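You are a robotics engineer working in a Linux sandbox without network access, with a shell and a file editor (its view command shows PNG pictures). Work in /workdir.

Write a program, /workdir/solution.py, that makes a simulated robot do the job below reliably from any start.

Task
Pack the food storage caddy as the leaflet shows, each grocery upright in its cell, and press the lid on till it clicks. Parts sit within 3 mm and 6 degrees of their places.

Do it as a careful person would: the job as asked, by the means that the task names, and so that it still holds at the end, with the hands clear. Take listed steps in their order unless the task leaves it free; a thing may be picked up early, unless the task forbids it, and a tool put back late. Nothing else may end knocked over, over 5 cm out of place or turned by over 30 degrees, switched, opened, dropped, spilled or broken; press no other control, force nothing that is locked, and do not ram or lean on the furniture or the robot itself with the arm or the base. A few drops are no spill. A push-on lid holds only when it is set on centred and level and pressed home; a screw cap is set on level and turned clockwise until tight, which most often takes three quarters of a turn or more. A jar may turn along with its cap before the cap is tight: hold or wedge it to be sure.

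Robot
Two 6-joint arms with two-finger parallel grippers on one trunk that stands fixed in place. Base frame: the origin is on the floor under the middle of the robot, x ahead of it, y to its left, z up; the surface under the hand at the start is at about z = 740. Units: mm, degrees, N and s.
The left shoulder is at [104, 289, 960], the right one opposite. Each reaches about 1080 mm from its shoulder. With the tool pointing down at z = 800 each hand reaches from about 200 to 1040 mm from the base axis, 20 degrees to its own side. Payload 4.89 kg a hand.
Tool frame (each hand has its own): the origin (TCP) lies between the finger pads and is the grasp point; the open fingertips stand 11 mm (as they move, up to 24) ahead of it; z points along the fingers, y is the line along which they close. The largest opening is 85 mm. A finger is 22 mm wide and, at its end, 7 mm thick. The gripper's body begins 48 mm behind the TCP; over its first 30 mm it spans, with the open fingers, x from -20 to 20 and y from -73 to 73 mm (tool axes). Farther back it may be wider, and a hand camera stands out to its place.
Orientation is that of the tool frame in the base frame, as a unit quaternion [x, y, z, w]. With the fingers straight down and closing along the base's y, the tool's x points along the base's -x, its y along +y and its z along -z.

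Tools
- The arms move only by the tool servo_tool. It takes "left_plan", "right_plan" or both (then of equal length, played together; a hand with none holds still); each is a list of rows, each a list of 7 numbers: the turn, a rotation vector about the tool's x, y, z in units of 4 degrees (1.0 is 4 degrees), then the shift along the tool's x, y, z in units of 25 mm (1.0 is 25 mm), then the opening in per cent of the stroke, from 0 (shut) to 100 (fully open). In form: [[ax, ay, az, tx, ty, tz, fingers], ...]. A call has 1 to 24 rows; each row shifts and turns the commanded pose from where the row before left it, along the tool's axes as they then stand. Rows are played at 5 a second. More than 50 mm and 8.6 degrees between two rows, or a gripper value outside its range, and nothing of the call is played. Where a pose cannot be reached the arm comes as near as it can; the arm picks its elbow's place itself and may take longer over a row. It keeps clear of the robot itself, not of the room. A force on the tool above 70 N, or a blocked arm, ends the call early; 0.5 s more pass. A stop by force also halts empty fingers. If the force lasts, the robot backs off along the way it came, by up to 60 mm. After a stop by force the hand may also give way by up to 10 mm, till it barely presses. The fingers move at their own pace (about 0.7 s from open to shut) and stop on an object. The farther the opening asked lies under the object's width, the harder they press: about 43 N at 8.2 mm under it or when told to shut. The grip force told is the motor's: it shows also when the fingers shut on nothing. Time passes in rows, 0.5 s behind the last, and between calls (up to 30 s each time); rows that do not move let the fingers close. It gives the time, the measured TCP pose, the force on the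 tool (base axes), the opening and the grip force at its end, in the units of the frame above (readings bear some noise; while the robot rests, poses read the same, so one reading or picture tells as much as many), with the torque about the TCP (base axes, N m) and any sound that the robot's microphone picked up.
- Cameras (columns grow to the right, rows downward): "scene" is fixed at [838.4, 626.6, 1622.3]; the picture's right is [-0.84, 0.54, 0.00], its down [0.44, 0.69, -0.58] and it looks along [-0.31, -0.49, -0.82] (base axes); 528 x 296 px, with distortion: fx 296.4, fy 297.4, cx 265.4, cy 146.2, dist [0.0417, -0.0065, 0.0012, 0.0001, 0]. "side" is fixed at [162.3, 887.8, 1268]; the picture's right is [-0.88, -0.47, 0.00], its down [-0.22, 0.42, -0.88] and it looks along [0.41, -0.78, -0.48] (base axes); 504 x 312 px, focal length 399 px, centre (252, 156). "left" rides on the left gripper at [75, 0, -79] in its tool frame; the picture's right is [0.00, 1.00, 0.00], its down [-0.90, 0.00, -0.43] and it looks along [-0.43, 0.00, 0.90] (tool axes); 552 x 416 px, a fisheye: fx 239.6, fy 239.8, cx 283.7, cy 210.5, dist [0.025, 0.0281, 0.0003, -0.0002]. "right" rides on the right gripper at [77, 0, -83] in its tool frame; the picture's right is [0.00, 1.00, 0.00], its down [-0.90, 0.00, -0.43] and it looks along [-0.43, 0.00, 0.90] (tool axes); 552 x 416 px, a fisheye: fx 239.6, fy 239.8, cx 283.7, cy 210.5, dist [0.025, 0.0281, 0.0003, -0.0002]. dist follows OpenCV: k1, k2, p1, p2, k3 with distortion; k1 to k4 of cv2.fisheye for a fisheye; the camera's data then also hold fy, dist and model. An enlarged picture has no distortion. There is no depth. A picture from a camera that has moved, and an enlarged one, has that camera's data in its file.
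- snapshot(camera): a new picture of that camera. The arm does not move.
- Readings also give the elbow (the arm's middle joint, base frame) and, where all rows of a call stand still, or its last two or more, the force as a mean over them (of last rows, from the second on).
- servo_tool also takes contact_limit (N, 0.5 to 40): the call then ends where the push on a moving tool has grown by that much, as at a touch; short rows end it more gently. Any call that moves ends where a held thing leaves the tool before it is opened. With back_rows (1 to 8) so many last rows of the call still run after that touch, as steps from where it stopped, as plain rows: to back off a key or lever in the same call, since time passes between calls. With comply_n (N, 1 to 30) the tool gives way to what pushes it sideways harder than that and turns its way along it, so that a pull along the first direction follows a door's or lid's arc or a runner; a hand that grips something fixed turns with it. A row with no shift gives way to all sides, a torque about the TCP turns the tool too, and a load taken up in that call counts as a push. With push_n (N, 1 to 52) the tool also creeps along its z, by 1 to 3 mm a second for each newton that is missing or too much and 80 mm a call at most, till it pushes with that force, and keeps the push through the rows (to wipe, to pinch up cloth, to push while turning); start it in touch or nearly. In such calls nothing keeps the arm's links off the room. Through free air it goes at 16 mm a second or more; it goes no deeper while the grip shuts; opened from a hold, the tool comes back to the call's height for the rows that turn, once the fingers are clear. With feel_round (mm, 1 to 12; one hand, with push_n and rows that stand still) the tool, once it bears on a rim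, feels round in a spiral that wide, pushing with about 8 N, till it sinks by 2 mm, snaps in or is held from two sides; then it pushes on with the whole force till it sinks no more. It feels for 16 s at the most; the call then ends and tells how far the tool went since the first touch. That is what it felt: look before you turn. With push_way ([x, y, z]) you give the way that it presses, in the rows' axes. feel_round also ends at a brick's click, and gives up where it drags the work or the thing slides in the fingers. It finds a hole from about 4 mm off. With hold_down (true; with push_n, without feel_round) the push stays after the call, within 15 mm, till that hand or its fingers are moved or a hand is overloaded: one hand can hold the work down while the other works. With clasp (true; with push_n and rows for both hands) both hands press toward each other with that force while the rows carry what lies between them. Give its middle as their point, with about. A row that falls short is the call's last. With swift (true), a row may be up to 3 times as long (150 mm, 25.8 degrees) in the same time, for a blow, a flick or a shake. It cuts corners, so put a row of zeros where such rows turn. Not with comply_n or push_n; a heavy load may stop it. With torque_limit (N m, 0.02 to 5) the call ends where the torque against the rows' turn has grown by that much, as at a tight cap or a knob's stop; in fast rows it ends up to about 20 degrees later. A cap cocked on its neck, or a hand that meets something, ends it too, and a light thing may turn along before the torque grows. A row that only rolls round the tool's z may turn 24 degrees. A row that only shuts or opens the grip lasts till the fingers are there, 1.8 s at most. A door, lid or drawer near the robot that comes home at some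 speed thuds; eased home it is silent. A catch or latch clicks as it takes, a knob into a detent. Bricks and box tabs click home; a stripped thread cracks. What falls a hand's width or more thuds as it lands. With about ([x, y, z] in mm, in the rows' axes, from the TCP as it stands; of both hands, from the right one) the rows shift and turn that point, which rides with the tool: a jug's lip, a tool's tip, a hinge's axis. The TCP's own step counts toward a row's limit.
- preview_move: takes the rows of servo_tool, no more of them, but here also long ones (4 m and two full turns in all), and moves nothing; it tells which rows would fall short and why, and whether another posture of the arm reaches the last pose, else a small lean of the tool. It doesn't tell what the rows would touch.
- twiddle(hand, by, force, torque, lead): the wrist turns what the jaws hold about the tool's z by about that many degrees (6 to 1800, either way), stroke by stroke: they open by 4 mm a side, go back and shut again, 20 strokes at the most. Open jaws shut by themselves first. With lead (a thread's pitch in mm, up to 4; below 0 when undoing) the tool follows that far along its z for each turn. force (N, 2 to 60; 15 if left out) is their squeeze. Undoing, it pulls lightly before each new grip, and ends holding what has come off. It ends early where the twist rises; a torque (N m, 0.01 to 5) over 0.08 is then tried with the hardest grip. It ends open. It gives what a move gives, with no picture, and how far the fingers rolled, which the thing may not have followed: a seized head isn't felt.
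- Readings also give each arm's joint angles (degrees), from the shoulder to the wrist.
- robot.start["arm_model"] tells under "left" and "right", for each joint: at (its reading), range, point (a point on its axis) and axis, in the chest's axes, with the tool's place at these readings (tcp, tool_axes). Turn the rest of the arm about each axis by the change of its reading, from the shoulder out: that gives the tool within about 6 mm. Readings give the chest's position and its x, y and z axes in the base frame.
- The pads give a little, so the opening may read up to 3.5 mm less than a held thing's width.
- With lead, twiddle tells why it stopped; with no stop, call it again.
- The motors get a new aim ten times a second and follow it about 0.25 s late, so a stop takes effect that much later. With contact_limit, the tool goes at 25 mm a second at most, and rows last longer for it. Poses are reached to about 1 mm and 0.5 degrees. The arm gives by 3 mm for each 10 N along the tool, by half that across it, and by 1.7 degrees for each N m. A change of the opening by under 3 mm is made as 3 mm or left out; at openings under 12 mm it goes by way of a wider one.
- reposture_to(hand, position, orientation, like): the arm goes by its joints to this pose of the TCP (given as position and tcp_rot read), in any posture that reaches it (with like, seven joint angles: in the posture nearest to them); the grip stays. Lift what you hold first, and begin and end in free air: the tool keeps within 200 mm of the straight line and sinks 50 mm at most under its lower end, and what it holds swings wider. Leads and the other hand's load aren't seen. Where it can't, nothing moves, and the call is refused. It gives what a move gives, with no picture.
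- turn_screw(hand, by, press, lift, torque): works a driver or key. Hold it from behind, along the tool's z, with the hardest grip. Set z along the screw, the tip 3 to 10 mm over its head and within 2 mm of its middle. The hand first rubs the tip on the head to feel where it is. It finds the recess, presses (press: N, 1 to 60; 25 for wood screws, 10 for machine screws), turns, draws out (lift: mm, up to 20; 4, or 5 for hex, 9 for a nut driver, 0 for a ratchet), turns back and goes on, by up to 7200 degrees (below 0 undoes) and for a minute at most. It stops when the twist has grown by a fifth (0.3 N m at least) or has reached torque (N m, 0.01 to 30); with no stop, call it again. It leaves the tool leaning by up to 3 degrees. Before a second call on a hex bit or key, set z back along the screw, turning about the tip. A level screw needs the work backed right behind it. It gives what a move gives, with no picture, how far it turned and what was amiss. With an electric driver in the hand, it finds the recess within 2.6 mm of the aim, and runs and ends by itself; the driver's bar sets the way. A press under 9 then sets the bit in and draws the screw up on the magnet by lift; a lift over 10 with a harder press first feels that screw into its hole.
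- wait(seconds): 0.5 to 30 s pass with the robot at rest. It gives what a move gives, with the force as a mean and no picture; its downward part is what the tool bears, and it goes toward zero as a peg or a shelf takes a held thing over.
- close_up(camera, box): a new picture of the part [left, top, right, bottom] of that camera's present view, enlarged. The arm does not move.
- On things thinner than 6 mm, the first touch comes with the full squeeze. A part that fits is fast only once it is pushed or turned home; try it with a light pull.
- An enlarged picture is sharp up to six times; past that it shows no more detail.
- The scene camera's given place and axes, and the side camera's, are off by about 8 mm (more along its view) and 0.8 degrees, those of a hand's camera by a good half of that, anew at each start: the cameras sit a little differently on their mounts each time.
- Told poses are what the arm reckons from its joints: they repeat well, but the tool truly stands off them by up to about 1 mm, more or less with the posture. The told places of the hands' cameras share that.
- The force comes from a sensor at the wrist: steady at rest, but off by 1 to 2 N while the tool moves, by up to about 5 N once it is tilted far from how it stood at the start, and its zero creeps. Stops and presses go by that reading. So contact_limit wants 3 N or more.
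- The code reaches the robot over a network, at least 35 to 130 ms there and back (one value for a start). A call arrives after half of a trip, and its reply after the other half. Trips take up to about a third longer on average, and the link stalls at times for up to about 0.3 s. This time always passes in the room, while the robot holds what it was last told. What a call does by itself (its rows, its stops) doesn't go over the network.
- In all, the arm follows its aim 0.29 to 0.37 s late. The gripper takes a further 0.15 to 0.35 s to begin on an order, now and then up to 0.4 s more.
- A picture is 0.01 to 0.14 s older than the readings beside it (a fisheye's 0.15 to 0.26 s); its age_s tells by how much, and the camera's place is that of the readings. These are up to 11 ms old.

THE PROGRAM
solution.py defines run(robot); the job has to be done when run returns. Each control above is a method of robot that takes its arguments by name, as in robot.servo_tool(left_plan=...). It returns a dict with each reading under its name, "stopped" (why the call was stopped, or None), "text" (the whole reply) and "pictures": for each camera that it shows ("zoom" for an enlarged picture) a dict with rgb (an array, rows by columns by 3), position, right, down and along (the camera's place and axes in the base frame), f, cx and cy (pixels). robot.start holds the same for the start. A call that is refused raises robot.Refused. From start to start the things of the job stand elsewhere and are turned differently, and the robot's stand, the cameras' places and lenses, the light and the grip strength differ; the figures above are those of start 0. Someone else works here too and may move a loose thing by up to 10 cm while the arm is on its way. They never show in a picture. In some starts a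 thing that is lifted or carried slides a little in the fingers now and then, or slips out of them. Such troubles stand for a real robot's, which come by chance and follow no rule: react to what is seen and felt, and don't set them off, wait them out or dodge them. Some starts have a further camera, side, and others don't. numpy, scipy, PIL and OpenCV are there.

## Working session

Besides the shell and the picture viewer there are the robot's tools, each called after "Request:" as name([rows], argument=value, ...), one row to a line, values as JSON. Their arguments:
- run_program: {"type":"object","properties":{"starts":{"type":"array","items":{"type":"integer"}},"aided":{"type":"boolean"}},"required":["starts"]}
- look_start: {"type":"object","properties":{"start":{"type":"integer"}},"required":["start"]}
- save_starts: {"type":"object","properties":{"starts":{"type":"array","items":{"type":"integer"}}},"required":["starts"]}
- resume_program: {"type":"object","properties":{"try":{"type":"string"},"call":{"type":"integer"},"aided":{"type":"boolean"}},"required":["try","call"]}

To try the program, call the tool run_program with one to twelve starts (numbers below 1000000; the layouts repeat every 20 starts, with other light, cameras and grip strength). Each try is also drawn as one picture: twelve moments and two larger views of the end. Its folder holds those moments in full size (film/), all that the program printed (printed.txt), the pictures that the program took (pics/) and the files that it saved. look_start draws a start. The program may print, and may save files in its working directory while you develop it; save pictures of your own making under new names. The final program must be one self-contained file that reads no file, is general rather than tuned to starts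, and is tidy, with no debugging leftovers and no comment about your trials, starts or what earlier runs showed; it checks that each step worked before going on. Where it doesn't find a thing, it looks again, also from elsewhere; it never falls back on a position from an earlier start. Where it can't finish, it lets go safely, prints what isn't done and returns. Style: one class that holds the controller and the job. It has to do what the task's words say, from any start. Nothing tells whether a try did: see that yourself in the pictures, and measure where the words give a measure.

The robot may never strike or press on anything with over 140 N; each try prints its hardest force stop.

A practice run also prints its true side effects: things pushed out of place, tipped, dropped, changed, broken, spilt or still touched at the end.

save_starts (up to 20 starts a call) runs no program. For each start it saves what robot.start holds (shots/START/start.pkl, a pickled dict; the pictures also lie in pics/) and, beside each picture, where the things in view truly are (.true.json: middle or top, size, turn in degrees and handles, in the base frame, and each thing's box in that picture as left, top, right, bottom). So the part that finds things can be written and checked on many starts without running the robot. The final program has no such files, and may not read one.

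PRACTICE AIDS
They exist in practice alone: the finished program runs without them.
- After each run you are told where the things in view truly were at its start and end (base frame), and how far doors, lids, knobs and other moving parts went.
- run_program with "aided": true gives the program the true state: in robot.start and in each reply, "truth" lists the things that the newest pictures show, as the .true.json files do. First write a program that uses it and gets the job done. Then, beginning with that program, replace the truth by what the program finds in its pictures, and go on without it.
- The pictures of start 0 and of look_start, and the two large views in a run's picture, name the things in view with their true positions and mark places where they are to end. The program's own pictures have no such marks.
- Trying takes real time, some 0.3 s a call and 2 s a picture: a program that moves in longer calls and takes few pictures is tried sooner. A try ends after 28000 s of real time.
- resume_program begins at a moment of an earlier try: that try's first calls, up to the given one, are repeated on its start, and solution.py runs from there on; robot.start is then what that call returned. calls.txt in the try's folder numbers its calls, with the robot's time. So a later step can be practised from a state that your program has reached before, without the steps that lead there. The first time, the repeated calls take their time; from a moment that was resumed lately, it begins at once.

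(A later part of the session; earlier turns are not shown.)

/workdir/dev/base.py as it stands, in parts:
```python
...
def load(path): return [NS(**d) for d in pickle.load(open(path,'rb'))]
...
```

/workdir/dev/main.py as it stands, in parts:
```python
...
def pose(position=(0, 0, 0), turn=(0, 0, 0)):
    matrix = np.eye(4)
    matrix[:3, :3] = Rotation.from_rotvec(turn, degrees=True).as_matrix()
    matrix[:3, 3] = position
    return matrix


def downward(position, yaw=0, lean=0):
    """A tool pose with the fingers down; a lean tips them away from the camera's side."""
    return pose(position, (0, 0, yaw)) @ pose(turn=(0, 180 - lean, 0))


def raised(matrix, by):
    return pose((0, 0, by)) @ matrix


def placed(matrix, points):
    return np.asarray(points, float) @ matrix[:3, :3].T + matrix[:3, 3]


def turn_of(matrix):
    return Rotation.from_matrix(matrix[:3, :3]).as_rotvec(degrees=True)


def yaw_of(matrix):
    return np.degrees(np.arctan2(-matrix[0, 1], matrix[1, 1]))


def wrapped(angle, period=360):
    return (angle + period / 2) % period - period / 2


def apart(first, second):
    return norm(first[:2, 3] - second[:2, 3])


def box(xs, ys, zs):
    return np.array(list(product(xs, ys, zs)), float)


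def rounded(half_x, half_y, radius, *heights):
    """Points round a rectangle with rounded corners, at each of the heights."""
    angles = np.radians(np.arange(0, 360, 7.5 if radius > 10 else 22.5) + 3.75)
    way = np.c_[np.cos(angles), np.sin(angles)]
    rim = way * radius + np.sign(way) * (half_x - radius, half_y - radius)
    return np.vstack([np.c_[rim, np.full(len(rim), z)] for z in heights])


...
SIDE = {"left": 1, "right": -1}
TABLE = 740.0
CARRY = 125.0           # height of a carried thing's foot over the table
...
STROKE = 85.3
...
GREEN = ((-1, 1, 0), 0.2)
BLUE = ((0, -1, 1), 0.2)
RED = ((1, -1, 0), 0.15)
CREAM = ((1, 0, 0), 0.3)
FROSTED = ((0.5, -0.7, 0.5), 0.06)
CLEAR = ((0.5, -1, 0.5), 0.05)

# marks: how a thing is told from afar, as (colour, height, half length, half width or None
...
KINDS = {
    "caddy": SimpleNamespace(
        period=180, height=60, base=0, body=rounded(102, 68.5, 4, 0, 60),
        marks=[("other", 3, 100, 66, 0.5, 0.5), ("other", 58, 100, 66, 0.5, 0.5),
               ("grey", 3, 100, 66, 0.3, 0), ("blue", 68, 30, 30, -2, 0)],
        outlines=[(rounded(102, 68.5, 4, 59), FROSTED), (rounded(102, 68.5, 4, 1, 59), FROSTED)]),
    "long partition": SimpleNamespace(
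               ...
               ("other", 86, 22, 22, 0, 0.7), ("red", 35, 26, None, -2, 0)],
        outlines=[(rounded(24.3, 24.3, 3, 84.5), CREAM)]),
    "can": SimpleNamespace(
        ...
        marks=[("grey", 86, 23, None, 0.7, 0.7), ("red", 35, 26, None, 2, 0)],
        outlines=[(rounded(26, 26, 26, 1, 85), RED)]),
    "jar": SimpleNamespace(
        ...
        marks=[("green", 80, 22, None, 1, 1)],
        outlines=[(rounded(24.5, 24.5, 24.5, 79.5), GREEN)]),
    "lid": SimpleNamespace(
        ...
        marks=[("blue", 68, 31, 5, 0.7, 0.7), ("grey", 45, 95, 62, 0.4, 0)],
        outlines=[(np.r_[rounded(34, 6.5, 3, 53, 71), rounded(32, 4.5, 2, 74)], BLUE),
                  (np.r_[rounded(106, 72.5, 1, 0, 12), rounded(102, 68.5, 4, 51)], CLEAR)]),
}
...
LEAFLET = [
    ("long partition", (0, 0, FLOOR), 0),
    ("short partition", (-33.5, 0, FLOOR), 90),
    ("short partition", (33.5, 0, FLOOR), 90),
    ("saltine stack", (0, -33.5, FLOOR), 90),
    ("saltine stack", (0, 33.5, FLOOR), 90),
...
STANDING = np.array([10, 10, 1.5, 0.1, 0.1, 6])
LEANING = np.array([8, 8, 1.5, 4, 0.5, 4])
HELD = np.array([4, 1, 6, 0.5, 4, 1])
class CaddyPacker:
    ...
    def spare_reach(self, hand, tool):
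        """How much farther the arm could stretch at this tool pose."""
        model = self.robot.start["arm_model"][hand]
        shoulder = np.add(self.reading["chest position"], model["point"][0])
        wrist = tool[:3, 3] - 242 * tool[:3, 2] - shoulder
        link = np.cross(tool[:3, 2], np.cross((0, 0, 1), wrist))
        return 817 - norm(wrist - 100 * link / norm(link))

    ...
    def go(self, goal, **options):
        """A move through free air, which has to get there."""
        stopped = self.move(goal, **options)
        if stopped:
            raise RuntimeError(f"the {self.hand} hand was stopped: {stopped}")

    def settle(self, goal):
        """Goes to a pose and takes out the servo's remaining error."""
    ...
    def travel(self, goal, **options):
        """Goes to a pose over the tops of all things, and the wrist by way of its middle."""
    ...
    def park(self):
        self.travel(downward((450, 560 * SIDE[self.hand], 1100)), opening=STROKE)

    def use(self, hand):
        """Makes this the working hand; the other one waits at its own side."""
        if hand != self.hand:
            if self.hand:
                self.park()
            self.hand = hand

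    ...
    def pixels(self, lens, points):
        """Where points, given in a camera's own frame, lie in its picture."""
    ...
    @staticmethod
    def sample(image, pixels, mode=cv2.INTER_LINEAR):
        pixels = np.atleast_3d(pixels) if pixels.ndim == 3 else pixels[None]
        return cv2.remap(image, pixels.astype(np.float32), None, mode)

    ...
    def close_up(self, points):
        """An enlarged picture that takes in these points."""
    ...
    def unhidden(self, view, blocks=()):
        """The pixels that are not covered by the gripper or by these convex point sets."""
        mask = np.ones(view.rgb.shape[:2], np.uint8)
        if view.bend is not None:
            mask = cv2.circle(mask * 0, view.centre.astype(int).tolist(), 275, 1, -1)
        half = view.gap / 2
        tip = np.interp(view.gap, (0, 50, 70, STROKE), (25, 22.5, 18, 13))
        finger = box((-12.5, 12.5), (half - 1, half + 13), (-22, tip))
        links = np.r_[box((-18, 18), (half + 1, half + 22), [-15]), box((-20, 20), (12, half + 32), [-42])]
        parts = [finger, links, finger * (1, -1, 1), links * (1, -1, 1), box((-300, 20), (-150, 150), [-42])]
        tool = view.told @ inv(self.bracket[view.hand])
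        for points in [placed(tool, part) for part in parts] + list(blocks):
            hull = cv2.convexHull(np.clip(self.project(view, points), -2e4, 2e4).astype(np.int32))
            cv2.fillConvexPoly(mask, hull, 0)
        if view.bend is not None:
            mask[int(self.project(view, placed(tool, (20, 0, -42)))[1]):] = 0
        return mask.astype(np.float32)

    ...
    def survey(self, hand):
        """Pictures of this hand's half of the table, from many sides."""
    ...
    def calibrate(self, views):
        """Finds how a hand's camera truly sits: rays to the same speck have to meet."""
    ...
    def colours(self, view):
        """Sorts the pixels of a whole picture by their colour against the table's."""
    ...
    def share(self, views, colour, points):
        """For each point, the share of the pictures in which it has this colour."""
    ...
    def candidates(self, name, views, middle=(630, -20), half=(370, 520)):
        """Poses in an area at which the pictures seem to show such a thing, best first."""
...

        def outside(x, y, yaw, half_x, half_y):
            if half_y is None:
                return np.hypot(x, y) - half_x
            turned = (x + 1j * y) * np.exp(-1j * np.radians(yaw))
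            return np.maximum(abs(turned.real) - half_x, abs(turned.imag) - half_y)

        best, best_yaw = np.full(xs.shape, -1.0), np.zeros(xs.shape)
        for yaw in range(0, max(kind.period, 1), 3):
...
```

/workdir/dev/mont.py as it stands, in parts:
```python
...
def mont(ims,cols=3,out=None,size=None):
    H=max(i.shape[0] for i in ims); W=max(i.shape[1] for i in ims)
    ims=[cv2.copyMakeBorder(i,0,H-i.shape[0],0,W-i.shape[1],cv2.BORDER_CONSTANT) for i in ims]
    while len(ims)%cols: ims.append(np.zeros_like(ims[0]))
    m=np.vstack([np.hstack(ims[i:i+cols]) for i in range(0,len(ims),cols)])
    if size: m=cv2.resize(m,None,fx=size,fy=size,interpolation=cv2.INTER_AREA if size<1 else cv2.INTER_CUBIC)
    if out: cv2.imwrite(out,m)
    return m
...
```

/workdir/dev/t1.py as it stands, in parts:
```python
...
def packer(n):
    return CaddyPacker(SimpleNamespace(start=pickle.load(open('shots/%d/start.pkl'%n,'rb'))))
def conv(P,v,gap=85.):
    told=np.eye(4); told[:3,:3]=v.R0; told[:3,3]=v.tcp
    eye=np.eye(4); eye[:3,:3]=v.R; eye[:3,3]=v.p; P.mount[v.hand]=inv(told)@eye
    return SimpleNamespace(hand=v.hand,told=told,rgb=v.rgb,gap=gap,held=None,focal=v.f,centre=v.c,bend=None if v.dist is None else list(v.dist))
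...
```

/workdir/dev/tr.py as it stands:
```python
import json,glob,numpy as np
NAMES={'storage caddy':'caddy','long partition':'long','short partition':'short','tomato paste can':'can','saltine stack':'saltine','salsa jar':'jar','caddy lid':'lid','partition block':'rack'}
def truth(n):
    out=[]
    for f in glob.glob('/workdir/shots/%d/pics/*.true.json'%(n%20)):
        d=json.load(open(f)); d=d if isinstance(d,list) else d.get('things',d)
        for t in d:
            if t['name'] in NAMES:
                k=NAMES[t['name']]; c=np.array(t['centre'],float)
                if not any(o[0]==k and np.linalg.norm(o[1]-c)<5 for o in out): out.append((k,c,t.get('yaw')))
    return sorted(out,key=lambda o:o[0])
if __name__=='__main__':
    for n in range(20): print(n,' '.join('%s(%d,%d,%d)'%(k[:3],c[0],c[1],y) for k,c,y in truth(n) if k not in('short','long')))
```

View /workdir/v/a.png

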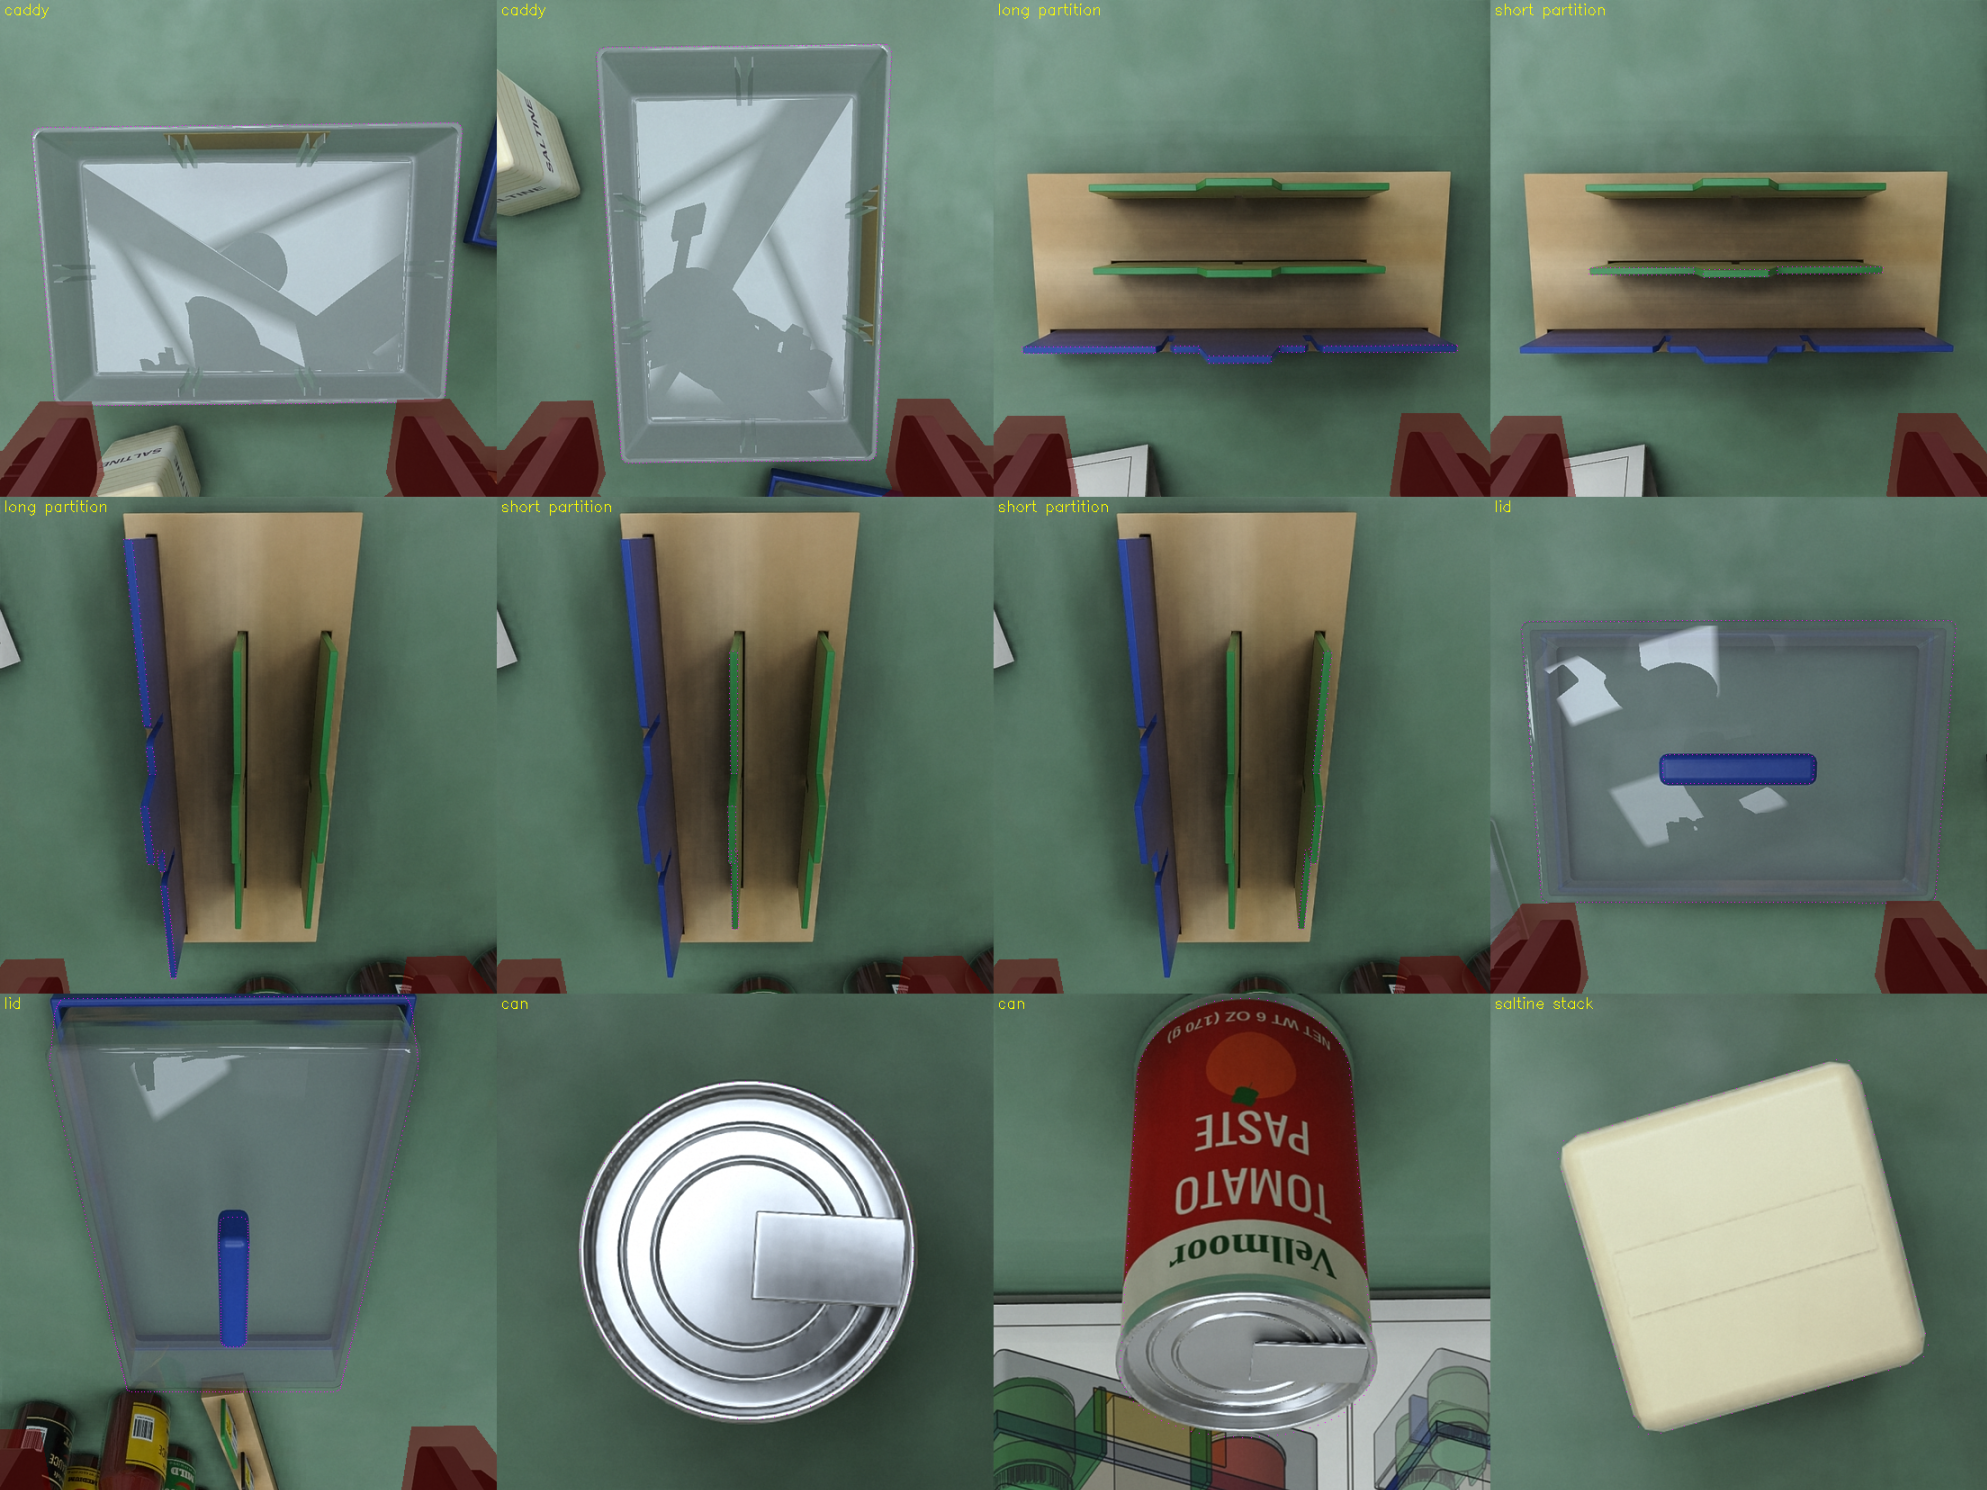

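```bash
cd /workdir; python dev/t2.py
```

```text
lid [23, 24, 25] [ 0.58 -0.05 -0.43 34.44  6.82 51.21 73.53] 0.6589574840196836
lid [23, 24, 26] [  0.89  -0.17  -0.46 100.57  63.66  48.24 106.13  71.65  11.21] 0.4632641563433406
caddy [8, 9, 10, 11, 12, 13, 14, 15, 16, 17] [  0.11   0.25   0.4  101.94  68.62  58.6 ] 0.8190719493985508
saltine [29, 30] [-0.65 -0.01  0.33 24.29 82.99] 0.537446201346405
saltine [29, 30] [-0.74 -0.04  0.36 24.16 83.23] 0.602294326422111
can [27, 28] [-0.15  0.06 -0.38 26.21 85.3   4.48] 0.5786096567163388
jar [31, 32] [-1.37 -0.23  2.36 24.42 78.78] 0.5840700828911786
```

```bash
cd /workdir; cat > dev/t3.py <<'EOF'
from t1 import *
V=base.load('runs/004_start0/views.pkl'); W=base.load('runs/005_start0/views.pkl')
print([(i,v.tag) for i,v in enumerate(W)])
def st(im):
    f=im.astype(float); lo,hi=np.percentile(f,1),np.percentile(f,97); return np.clip((f-lo)/(hi-lo)*255,0,255).astype(np.uint8)[...,::-1]
mont([st(V[i].rgb) for i in (23,24,26)]+[st(v.rgb) for v in W if v.tag=='side'][:6],3,'v/a.png',1.1)
EOF
python dev/t3.py
```

```text
[(0, 'cal'), (1, 'cal'), (2, 'cal'), (3, 'cal'), (4, 'cal'), (5, 'cal'), (6, 'cal'), (7, 'cal'), (8, 'fing'), (9, 'fing'), (10, 'fing'), (11, 'fing'), (12, 'side'), (13, 'side'), (14, 'side')]
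```

View /workdir/v/a.png

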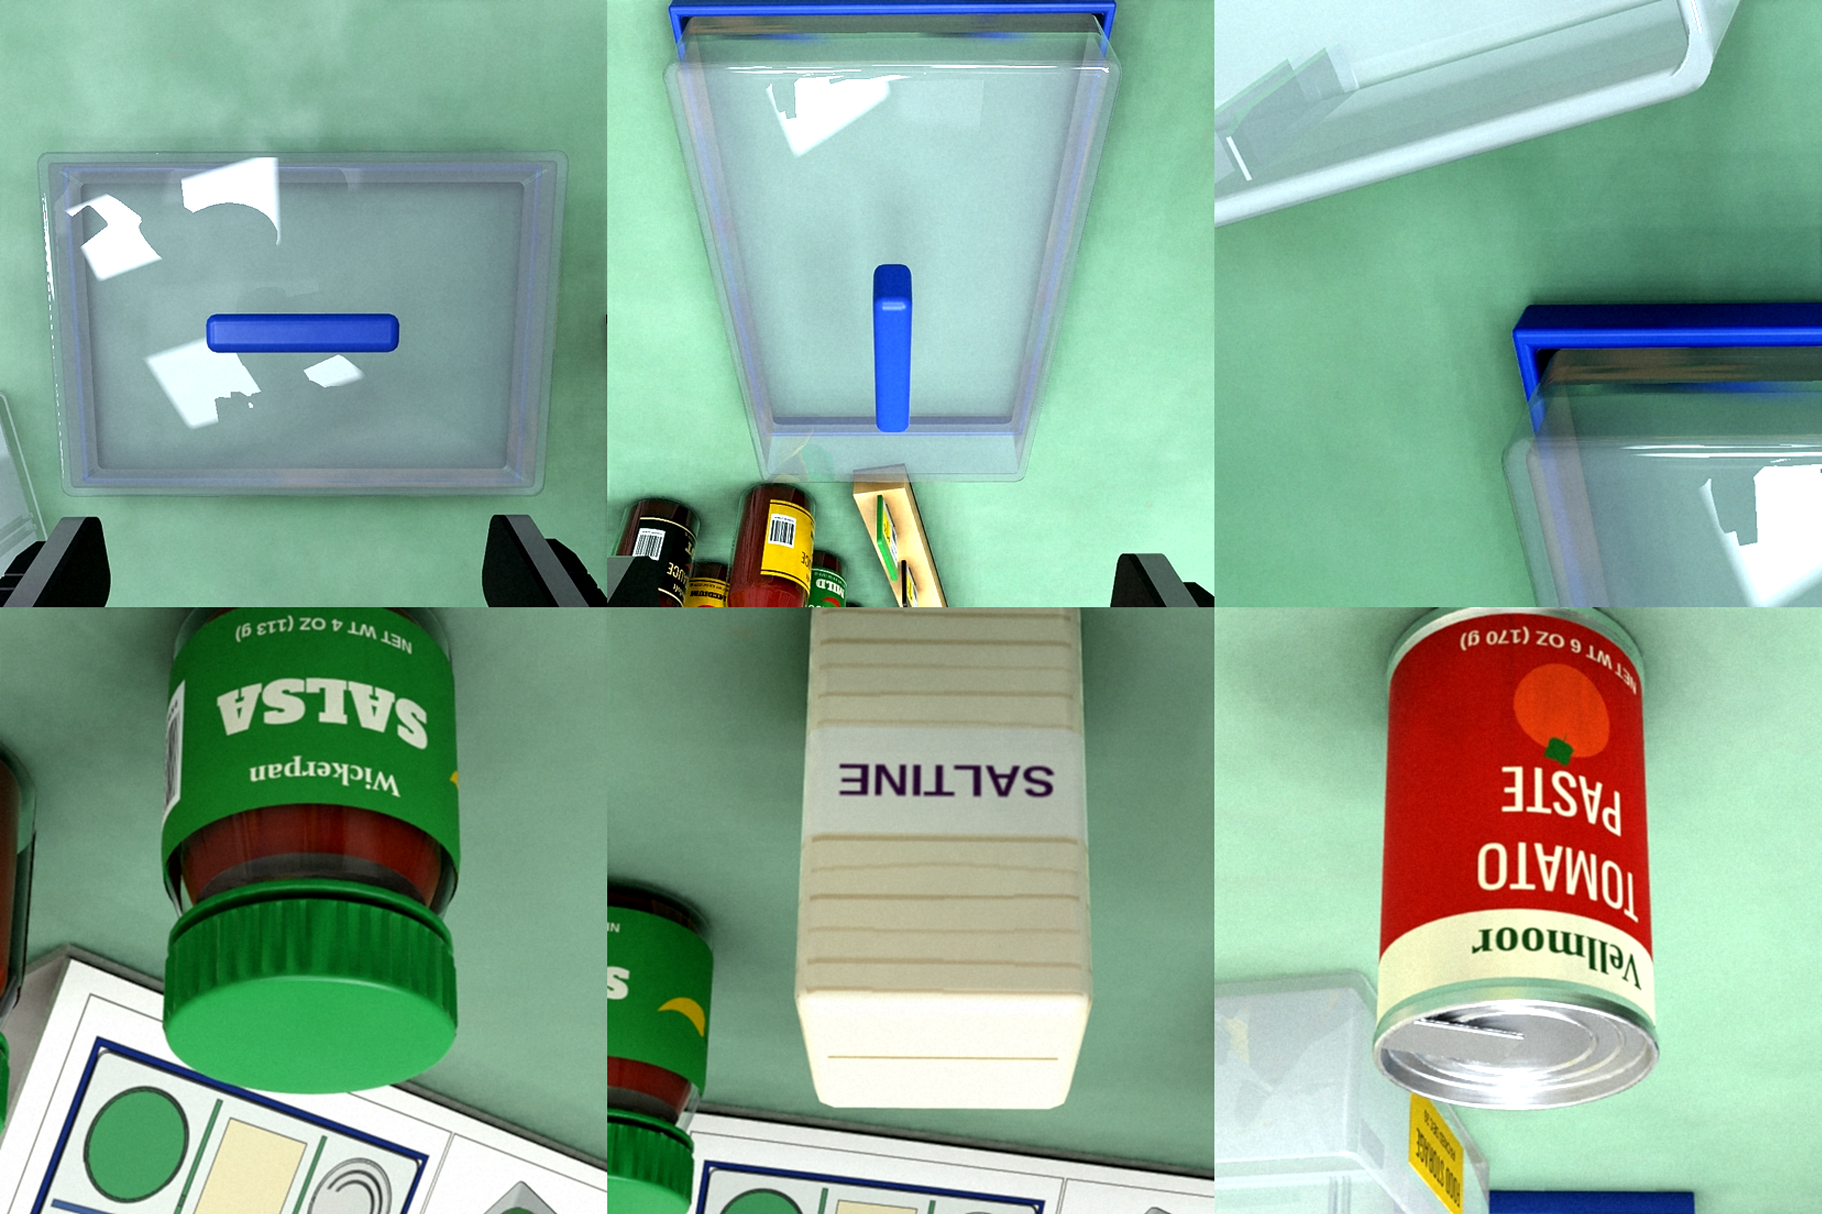

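```bash
cd /workdir; python - <<'EOF'
s=open('dev/main.py').read()
s=s.replace('''outlines=[(rounded(24.3, 24.3, 3, 84.5), CREAM)]''','''outlines=[(np.r_[rounded(24.3, 24.3, 3, 83), rounded(22, 22, 2, 86)], CREAM)]''')
s=s.replace('rounded(26, 26, 26, 1, 85), RED','rounded(26.2, 26.2, 26.2, 4.5, 85.3), RED')
s=s.replace('rounded(24.5, 24.5, 24.5, 79.5), GREEN','rounded(24.4, 24.4, 24.4, 79), GREEN')
s=s.replace('''outlines=[(np.r_[rounded(34, 6.5, 3, 53, 71), rounded(32, 4.5, 2, 74)], BLUE),
                  (np.r_[rounded(106, 72.5, 1, 0, 12), rounded(102, 68.5, 4, 51)], CLEAR)]''','''outlines=[(np.r_[rounded(34.5, 6.8, 3, 51.2, 70.5), rounded(32.5, 4.8, 2, 73.5)], BLUE)]''')
s=s.replace('CLEAR = ((0.5, -1, 0.5), 0.05)\n','')
s=s.replace('rounded(102, 68.5, 4, 59), FROSTED), (rounded(102, 68.5, 4, 1, 59)','rounded(102, 68.5, 4, 58.6), FROSTED), (rounded(102, 68.5, 4, 1, 58.6)')
s=s.replace('''        pixels = np.atleast_3d(pixels) if pixels.ndim == 3 else pixels[None]
        return cv2.remap(image, pixels.astype(np.float32), None, mode)''','''        return cv2.remap(image, np.array(pixels, np.float32, ndmin=3), None, cv2.INTER_LINEAR)''').replace('def sample(image, pixels, mode=cv2.INTER_LINEAR)','def sample(image, pixels)')
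s=s.replace('''        def outside(x, y, yaw, half_x, half_y):
            if half_y is None:
                return np.hypot(x, y) - half_x
            turned = (x + 1j * y) * np.exp(-1j * np.radians(yaw))
            return np.maximum(abs(turned.real) - half_x, abs(turned.imag) - half_y)

''','')
s=s.replace('''def box(xs, ys, zs):''','''def upright(matrix, yaw):
    return pose(matrix[:3, 3], (0, 0, yaw))


def outside(x, y, yaw, half_x, half_y):
    """How far points lie outside a turned rectangle, or a disc if half_y is None."""
    if half_y is None:
        return np.hypot(x, y) - half_x
    turned = (x + 1j * y) * np.exp(-1j * np.radians(yaw))
    return np.maximum(abs(turned.real) - half_x, abs(turned.imag) - half_y)


def fingertip(gap):
    """How far the fingertips stand ahead of the TCP at this opening."""
    return np.interp(gap, (0, 25, 51, 70, STROKE), (23.8, 23.3, 20.7, 16.5, 10.8))


def box(xs, ys, zs):''')
s=s.replace('''        tip = np.interp(view.gap, (0, 50, 70, STROKE), (25, 22.5, 18, 13))
        finger = box((-12.5, 12.5), (half - 1, half + 13), (-22, tip))''','''        finger = box((-12.5, 12.5), (half - 1, half + 13), (-22, fingertip(view.gap) + 1.5))''')
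s+='''
    def measure(self, thing, spread, view=None):
        """Takes a thing's pose from a close picture; tells whether it is there."""
        view = view or self.close_up(placed(thing.pose, self.surroundings(thing.kind)))
        blocks = [placed(self.pose_in_hand(view), self.held.kind.body)] if self.held else []
        if thing is self.caddy:
            blocks += [placed(other.pose, other.kind.body[other.kind.body[:, 2] > 60])
                       for other in self.things if other.packed and other.kind.height > 75]
        guess = upright(thing.pose, yaw_of(thing.pose))
        found, support = self.fit(view, thing.kind, guess, spread, blocks)
        if support < 0.6:
            return False
        thing.pose = found
        if thing is self.caddy:
            for other in self.things:
                if other.packed:
                    other.pose = found @ other.seat
        return True

    @staticmethod
    def surroundings(kind):
        points = np.vstack([corners for corners, _ in kind.outlines])
        return points + np.sign(points) * (6, 6, 0)

    def pose_in_hand(self, view):
        return view.told @ inv(self.bracket[view.hand]) @ inv(self.held.grip)

    def measure_held(self):
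        """Sees how the carried thing now sits in the fingers."""
        thing = self.held
        view = self.close_up(placed(self.tool(self.hand) @ inv(thing.grip), self.surroundings(thing.kind)))
        guess = self.pose_in_hand(view)
        found, support = self.fit(view, thing.kind, guess, HELD)
        if support < 0.5:
            raise RuntimeError(f"the {thing.name} is not in the fingers as it was taken")
        thing.grip = inv(found) @ guess @ thing.grip

    def take_stock(self):
        """Calibrates both cameras and finds the caddy, its label and all that goes into it."""
        self.use("right")
        self.views = []
        for hand in ("left", "right"):
            views = self.survey(hand)
            self.calibrate(views)
            for view in views:
                self.colours(view)
            self.table_colour[hand] = np.median([view.table for view in views], 0)
            self.views += views
        names = ["caddy"] + [name for name, _, _ in LEAFLET]
        for name in dict.fromkeys(names):
            found = self.candidates(name, self.views)
            for guess in found[:names.count(name)]:
                self.things.append(SimpleNamespace(name=name, kind=KINDS[name], pose=guess, packed=False))
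        self.caddy = self.things[0]
        label = box(range(-30, 31, 5), [-68], (26, 30, 34))
        sides = [self.share(self.views, "yellow", placed(self.caddy.pose, label * (1, side, 1))).mean()
                 for side in (1, -1)]
        if sides[1] > sides[0]:
            self.caddy.pose = self.caddy.pose @ pose(turn=(0, 0, 180))

    # ---------------------------------------------------------------- planning

    @staticmethod
    def grip_of(kind, lean):
        """The tool's pose in the frame of a thing that it holds."""
        return downward((0, 0, kind.height - kind.depth), 0, lean) @ pose((0, 0, -fingertip(kind.width)))

    def strain(self, hand, at, grip):
        """How awkward it is for a hand to hold a thing at this pose and to lift it there."""
        tool = raised(at, TABLE + CARRY - at[2, 3]) @ grip
        spare, yaw = self.spare_reach(hand, tool), yaw_of(tool)
        bearing = np.degrees(np.arctan2(tool[1, 3] - 420 * SIDE[hand], tool[0, 3] - 60))
        if spare < 8 or abs(yaw) > 110 or abs(yaw - bearing) > 150:
            return np.inf
        return (yaw / 100) ** 2 + max(0, 40 - spare) / 16

    def crowding(self, thing, at):
        """How near the open fingers would come to the things round this one."""
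        reach = thing.kind.gape / 2 + 12
        x, y, _ = placed(at, box((-11, 0, 11), (-reach, reach), [0])).T
        room = min(outside(x - other.pose[0, 3], y - other.pose[1, 3], yaw_of(other.pose),
                           other.kind.body[:, 0].max(), other.kind.body[:, 1].max() if other.kind.period else None).min()
                   for other in self.things if other is not thing)
        return max(0, 20 - room) / 5

    def plan(self, thing, target, hands=SIDE):
        """The easiest way for one hand to take a thing to a pose, or to that pose turned about."""
        period = thing.kind.period or 15
        takes = [upright(thing.pose, yaw_of(thing.pose) + turn) for turn in range(0, 360, period)]
        best = SimpleNamespace(cost=np.inf)
        for hand, lean in product(hands, (0, 8, 15, -8, -15)):
            grip = self.grip_of(thing.kind, lean)
            take_costs = [self.strain(hand, at, grip) + self.crowding(thing, at) for at in takes]
            put_costs = [self.strain(hand, target @ pose(turn=(0, 0, turn)), grip) for turn in (0, 180)]
            cost = min(take_costs) + min(put_costs) + abs(lean) / 5 + 0.3 * (hand != self.hand)
            if cost < best.cost:
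                best = SimpleNamespace(cost=cost, hand=hand, grip=grip, take=takes[np.argmin(take_costs)],
                                       turn=pose(turn=(0, 0, 180 * np.argmin(put_costs))))
        return best

    def halfway_place(self, thing, target):
        """A free spot on the table where one hand can leave a thing for the other."""
        spots = box(range(380, 760, 20), range(-200, 201, 20), [TABLE])
        around = rounded(60, 60, 60, 20)[::4]
        clutter = self.share(self.views, "other", spots[:, None] + np.r_[around, around * (0.4, 0.4, 1)]).max(1)
        best, best_cost = None, np.inf
        for spot, mess in zip(spots, clutter):
            at = pose(spot)
            cost = 20 * mess + 10 * max(self.crowding(thing, upright(at, yaw)) for yaw in (0, 45, 90, 135))
            cost += sum(self.strain(hand, at, self.grip_of(thing.kind, 0)) for hand in SIDE) + apart(at, target) / 200
            if cost < best_cost:
                best, best_cost = at, cost
        return best

    # ---------------------------------------------------------------- handling

    def pick(self, thing, plan):
        kind = thing.kind
        spread = LEANING if "partition" in thing.name else STANDING
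        self.use(plan.hand)
        thing.pose = plan.take

        def grasp():
            yaw = yaw_of(thing.pose) if kind.period else yaw_of(plan.take)
            return pose((*thing.pose[:2, 3], TABLE + kind.base), (0, 0, yaw)) @ plan.grip

        for height in (CARRY - 30, kind.depth + 12):
            self.travel(raised(grasp(), height), opening=STROKE, rest=2)
            if not self.measure(thing, spread):
                raise RuntimeError(f"the {thing.name} is not where it was")
        self.go(raised(grasp(), kind.depth + 8), opening=kind.gape, rest=3)
        self.settle(raised(grasp(), kind.depth + 8))
        self.go(grasp(), step=5, contact_limit=6)
        self.settle(grasp())
        self.go(self.aim[self.hand], opening=max(0, kind.width - 9), rest=3)
        if abs(self.reading[self.hand + "_gripper_width"] - kind.width + 1) > 3:
            raise RuntimeError(f"the fingers did not close on the {thing.name}")
        thing.grip, self.held = plan.grip, thing
        self.go(raised(grasp(), 20), step=10)
        self.go(raised(grasp(), CARRY), step=30)

    def lower(self, tool):
        """Lets the held thing down till it touches; tells how far above this pose that is."""
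        if not self.move(raised(tool, 3), step=4, contact_limit=5):
            self.move(raised(tool, -5), step=1.2, contact_limit=4)
        return self.tool(self.hand)[2, 3] - tool[2, 3]

    def release(self):
        thing = self.held
        thing.pose = self.tool(self.hand) @ inv(thing.grip)
        self.held = None
        self.go(self.aim[self.hand], opening=thing.kind.free, rest=3)
        self.go(raised(self.aim[self.hand], thing.kind.depth + 25), step=15)

    def put(self, seat):
        """Sets the held thing at a pose given in the caddy's frame."""
        thing = self.held
        entry = 66 if "partition" in thing.name else 97

        def tool(height):
            at = upright(self.caddy.pose, yaw_of(self.caddy.pose)) @ seat
            return raised(at, TABLE + height - at[2, 3]) @ thing.grip

        for height in (CARRY, entry):
            self.travel(tool(height), rest=2)
            self.measure_held()
            if not self.measure(self.caddy, STANDING):
                raise RuntimeError("the caddy is not where it was")
        self.settle(tool(entry - 2))
        if thing.name == "lid":
            self.go(tool(64), step=5, contact_limit=5)
            self.settle(tool(64))
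        short = self.lower(tool(seat[2, 3]))
        self.note("short", short)
        if thing.name == "lid":
            self.go(self.aim[self.hand], rest=20, push_n=45)
            self.note("pressed", self.tool(self.hand)[2, 3] - tool(seat[2, 3])[2, 3], self.reading["text"])
        elif short > 3:
            raise RuntimeError(f"the {thing.name} does not go down")
        self.release()
        self.go(self.aim[self.hand], opening=STROKE, rest=4)
        self.measure(self.caddy, STANDING)
        self.measure(thing, LEANING if "partition" in thing.name else STANDING)
        thing.seat, thing.packed = inv(self.caddy.pose) @ thing.pose, True
        error = inv(seat) @ thing.seat
        self.note("RESULT", thing.name, error[:3, 3], turn_of(error))

    def pack(self, name, seat):
        target = self.caddy.pose @ seat
        loose = [thing for thing in self.things if thing.name == name and not thing.packed]
        plan, thing = min(((self.plan(thing, target), thing) for thing in loose), key=lambda pair: pair[0].cost)
        if plan.cost == np.inf:
            spot = self.halfway_place(thing, target)
            plan = self.plan(thing, spot)
            self.pick(thing, plan)
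            tool = spot @ plan.turn @ thing.grip
            self.travel(raised(tool, 15))
            self.lower(tool)
            self.release()
            plan = self.plan(thing, target)
        self.pick(thing, plan)
        self.put(seat @ plan.turn)

    def do_job(self):
        self.take_stock()
        for name, foot, yaw in LEAFLET:
            self.pack(name, pose(foot, (0, 0, yaw)))
        self.park()


def run(robot):
    CaddyPacker(robot).do_job()
'''
open('dev/main.py','w').write(s)
EOF
cat > dev/tail.py <<'EOF'


# ======== development only
import pickle, traceback, time
np.set_printoptions(suppress=True, precision=2, linewidth=220)
class Dev(CaddyPacker):
    def __init__(s, robot):
        s.f = open('log.txt', 'w'); s.fits = []; s.truth = []; s.calls = 0
        class Wrap:
            start = robot.start; Refused = robot.Refused
            def __getattr__(w, name):
                def call(**kw):
                    r = getattr(robot, name)(**kw); s.calls += 1
                    if r.get('truth'): s.truth = r['truth']
                    for k in r:
                        if any(x in k for x in ('sound', 'heard', 'slid', 'slip', 'left the')): s.note('   KEY', k, r[k])
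                    return r
                return call
        super().__init__(Wrap())
    def note(s, *a): print('[%d]' % s.calls, *a, file=s.f, flush=True)
    def move(s, goal, **kw):
        r = super().move(goal, **kw); h = s.hand; e = inv(goal) @ s.tool(h); d = s.reading
        s.note('  mv', h[0], goal[:3, 3].round(1), 'yaw %.1f' % yaw_of(goal), {k: v for k, v in kw.items() if k not in ('rest', 'step')} or '', 'e', e[:3, 3].round(1), turn_of(e).round(1), 'F', d[h + '_ft_force'], 'w', d[h + '_gripper_width'], d[h + '_grasp_force'], 't', d['clock'], 'STOP ' + r if r else '')
        if r: s.note('   TEXT', ' | '.join(l for l in d['text'].split('\n') if not l.startswith(('left_', 'right_', 'chest', 'clock')) and 'joints allow' not in l)[:600])
        return r
    def fit(s, view, kind, guess, spread, blocks=(), **kw):
        at, sup = super().fit(view, kind, guess, spread, blocks, **kw)
        name = [n for n, k in KINDS.items() if k is kind]; name = name[0] if name else 'other'
        e = inv(guess) @ at; key = name.split()[0]
        full = {'caddy': 'storage caddy', 'lid': 'caddy lid', 'can': 'tomato paste can', 'jar': 'salsa jar'}.get(name, name)
        tt = [t for t in s.truth if t['name'] == full]; mid = placed(at, (0, 0, kind.height / 2)); tx = ''; tr = None
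        if tt:
            tr = min(tt, key=lambda t: norm(np.array(t['centre']) - mid)); tool = view.told @ inv(s.bracket[view.hand])
            tx = 'true-est(tool) %s yaw %.1f tilt %s' % (((np.array(tr['centre']) - mid) @ tool[:3, :3]).round(1), wrapped(tr['yaw'] - yaw_of(at), kind.period or 1e-3), tr.get('tilt'))
        s.note(' FIT', len(s.fits), name, 'HELD' if s.held and s.held.kind is kind else '', 'sup %.2f' % sup, 'd', e[:3, 3].round(1), turn_of(e).round(1), 'at', at[:3, 3].round(1), tx)
        s.fits.append(dict(view={k: v for k, v in vars(view).items() if k != 'held'}, name=name, guess=guess, spread=spread, blocks=blocks, at=at, sup=sup, truth=tr, held=bool(s.held and s.held.kind is kind), kw=kw))
        return at, sup
    def plan(s, thing, target, *a, **kw):
        p = super().plan(thing, target, *a, **kw)
        s.note(' plan', thing.name, thing.pose[:2, 3], '->', target[:2, 3], 'cost %.2f' % p.cost, *((p.hand, 'take %.0f' % yaw_of(p.take), 'put %.0f' % yaw_of(target @ p.turn), 'lean %.0f' % np.degrees(np.arcsin(p.grip[0, 2]))) if p.cost < 1e9 else ()))
        return p
    def save(s):
        pickle.dump(dict(fits=s.fits, mount=s.mount, bracket=s.bracket, table=s.table_colour, views=[{k: v for k, v in vars(w).items() if k not in ('held', 'colours', 'clear')} for w in getattr(s, 'views', [])]), open('fits.pkl', 'wb'))
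def run(robot):
    d = Dev(robot)
    try: d.do_job()
    except Exception: d.note(traceback.format_exc()); print(traceback.format_exc()[-300:])
    d.save()
EOF
cat > dev/mk.sh <<'EOF'
cd /workdir; cat dev/main.py dev/tail.py $1 > solution.py; python -m py_compile solution.py
EOF
sh dev/mk.sh; python - <<'EOF'
import sys; sys.path.insert(0,'/workdir/dev')
from t1 import *
import time
for n in [1,2,3,6,7,10,11,14,15,17]:
    P=packer(n); V=[conv(P,v) for v in base.load('runs/006_start%d/views.pkl'%n)]; T=truth(n); t=time.time(); out=[]
    for name in KINDS:
        tt=[(c,y) for k,c,y in T if k==name.split()[0]]; f=P.candidates(name,V)
        out.append(name[:5]+' '+' '.join('%d'%min(np.hypot(*(c[:2]-g[:2,3])) for c,y in tt) for g in f[:len(tt)]))
        if name=='caddy':
            G=f[0]; G=G if abs(wrapped(yaw_of(G)-tt[0][1]))<90 else G@pose(turn=(0,0,180))
            out.append(str([round(float(P.share(V,'yellow',placed(G,box(range(-30,31,5),[-68*s],(26,30,34)))).mean()),2) for s in(1,-1)]))
    print(n,' | '.join(out),'%.1f'%(time.time()-t))
EOF
```

```text
1 caddy 1 | [0.97, 0.0] | long  1 | short 1 5 | salti 1 1 | can 5 3 | jar 3 2 | lid 2 11.1
2 caddy 1 | [0.84, 0.0] | long  7 | short 5 5 | salti 2 2 | can 5 3 | jar 1 4 | lid 0 10.8
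3 caddy 3 | [0.89, 0.0] | long  4 | short 1 8 | salti 2 4 | can 7 2 | jar 0 2 | lid 4 11.8
6 caddy 1 | [0.82, 0.0] | long  1 | short 1 5 | salti 3 3 | can 5 1 | jar 1 2 | lid 1 11.1
7 caddy 3 | [0.74, 0.0] | long  0 | short 4 3 | salti 2 3 | can 5 4 | jar 2 0 | lid 2 10.5
10 caddy 4 | [0.84, 0.0] | long  0 | short 2 2 | salti 2 1 | can 3 2 | jar 2 1 | lid 1 10.0
11 caddy 1 | [0.83, 0.0] | long  2 | short 0 1 | salti 0 3 | can 3 1 | jar 4 4 | lid 1 10.5
14 caddy 3 | [0.84, 0.0] | long  0 | short 2 4 | salti 2 1 | can 4 3 | jar 2 1 | lid 1 11.6
15 caddy 2 | [0.51, 0.0] | long  2 | short 1 3 | salti 2 1 | can 3 2 | jar 1 3 | lid 3 10.6
17 caddy 3 | [0.82, 0.0] | long  4 | short 1 1 | salti 3 2 | can 4 3 | jar 1 3 | lid 0 10.4
```

```bash
cd /workdir; sh dev/mk.sh
```

```text
(no output)
```

Request:
run_program(starts=[0], aided=true)

```text
start 0: the program ran to its end; ended at 379 s after 283 calls; force stops 0; side effects: store paste is still touched; picture: runs/008_start0/film.png
truly, at the start (base frame, mm): storage caddy middle [510.0, 126.0, 770.0], turned -90.0 degrees; long partition middle [741.0, 366.0, 780.0], turned -100.0 degrees; short partition middle [707.0, 372.0, 780.0], turned -100.0 degrees; short partition middle [672.0, 378.0, 780.0], turned -100.0 degrees; tomato paste can middle [374.0, -102.0, 783.0], turned -31.0 degrees; tomato paste can middle [708.0, 162.0, 783.0], turned 86.0 degrees; saltine stack middle [538.0, -113.0, 783.0], turned 111.0 degrees; saltine stack middle [639.0, 64.0, 783.0], turned -75.0 degrees; salsa jar middle [671.0, -156.0, 780.0], turned -50.0 degrees; salsa jar middle [758.0, -187.0, 780.0], turned 96.0 degrees; caddy lid middle [444.0, 375.0, 777.0], turned 79.0 degrees; hot sauce bottle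 middle [637.0, 543.0, 799.0], turned -105.0 degrees; medium sauce bottle middle [555.0, 543.0, 799.0], turned -115.0 degrees; mild sauce bottle middle [719.0, 543.0, 799.0], turned -80.0 degrees; medium sauce bottle middle [637.0, 625.0, 799.0], turned -30.0 degrees; mild sauce bottle middle [555.0, 625.0, 799.0], turned -55.0 degrees
truly, at the end (base frame, mm): storage caddy middle [517.0, 127.0, 770.0], turned -89.0 degrees; long partition middle [518.0, 127.0, 779.0], turned -89.0 degrees; short partition middle [517.0, 160.0, 779.0], turned -179.0 degrees; short partition middle [518.0, 93.0, 779.0], turned -180.0 degrees; tomato paste can middle [483.0, 194.0, 787.0], turned -75.0 degrees; tomato paste can middle [550.0, 194.0, 788.0], turned 131.0 degrees; saltine stack middle [552.0, 127.0, 787.0], turned 91.0 degrees; saltine stack middle [484.0, 126.0, 787.0], turned -90.0 degrees; salsa jar middle [671.0, -156.0, 780.0], turned -50.0 degrees; salsa jar middle [758.0, -187.0, 780.0], turned 96.0 degrees; caddy lid middle [444.0, 375.0, 777.0], turned 79.0 degrees; partition block middle [704.0, 372.0, 748.0], turned -100.0 degrees; leaflet middle [892.0, 94.0, 873.0], turned -90.0 degrees; medium sauce bottle middle [555.0, 543.0, 799.0], turned -115.0 degrees; hot sauce bottle middle [637.0, 543.0, 799.0], turned -105.0 degrees; yellow mailer left back ear middle [456.0, -513.0, 741.0], turned to 0.0 degrees (shut 90.0, open 0.0)
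truly, parts that move: yellow mailer left back ear turns from 90 (shut) to 0 (open) degrees: 0 at the start, 0 to 0 on the way, 0 at the end; yellow mailer back wall turns from 90 (shut) to 0 (open) degrees: -0 at the start, -0 to -0 on the way, -0 at the end; yellow mailer left outer wall turns from 90 (shut) to 0 (open) degrees: 0 at the start, 0 to 0 on the way, 0 at the end; yellow mailer left lid wing turns from 90 (shut) to 0 (open) degrees: 0 at the start, 0 to 0 on the way, 0 at the end; yellow mailer left inner wall turns from 90 (shut) to 0 (open) degrees: 0 at the start, 0 to 0 on the way, 0 at the end
(0, 0, yaw)))
    ~~~~~~~~~^^^^^^^^^^^^^^^^^^^^^^^^^^^^^^^
  File "solution.py", line 732, in pack
    self.put(seat @ plan.turn)
    ~~~~~~~~^^^^^^^^^^^^^^^^^^
  File "solution.py", line 709, in put
    raise RuntimeError(f"the {thing.name} does not go down")
RuntimeError: the can does not go down
```

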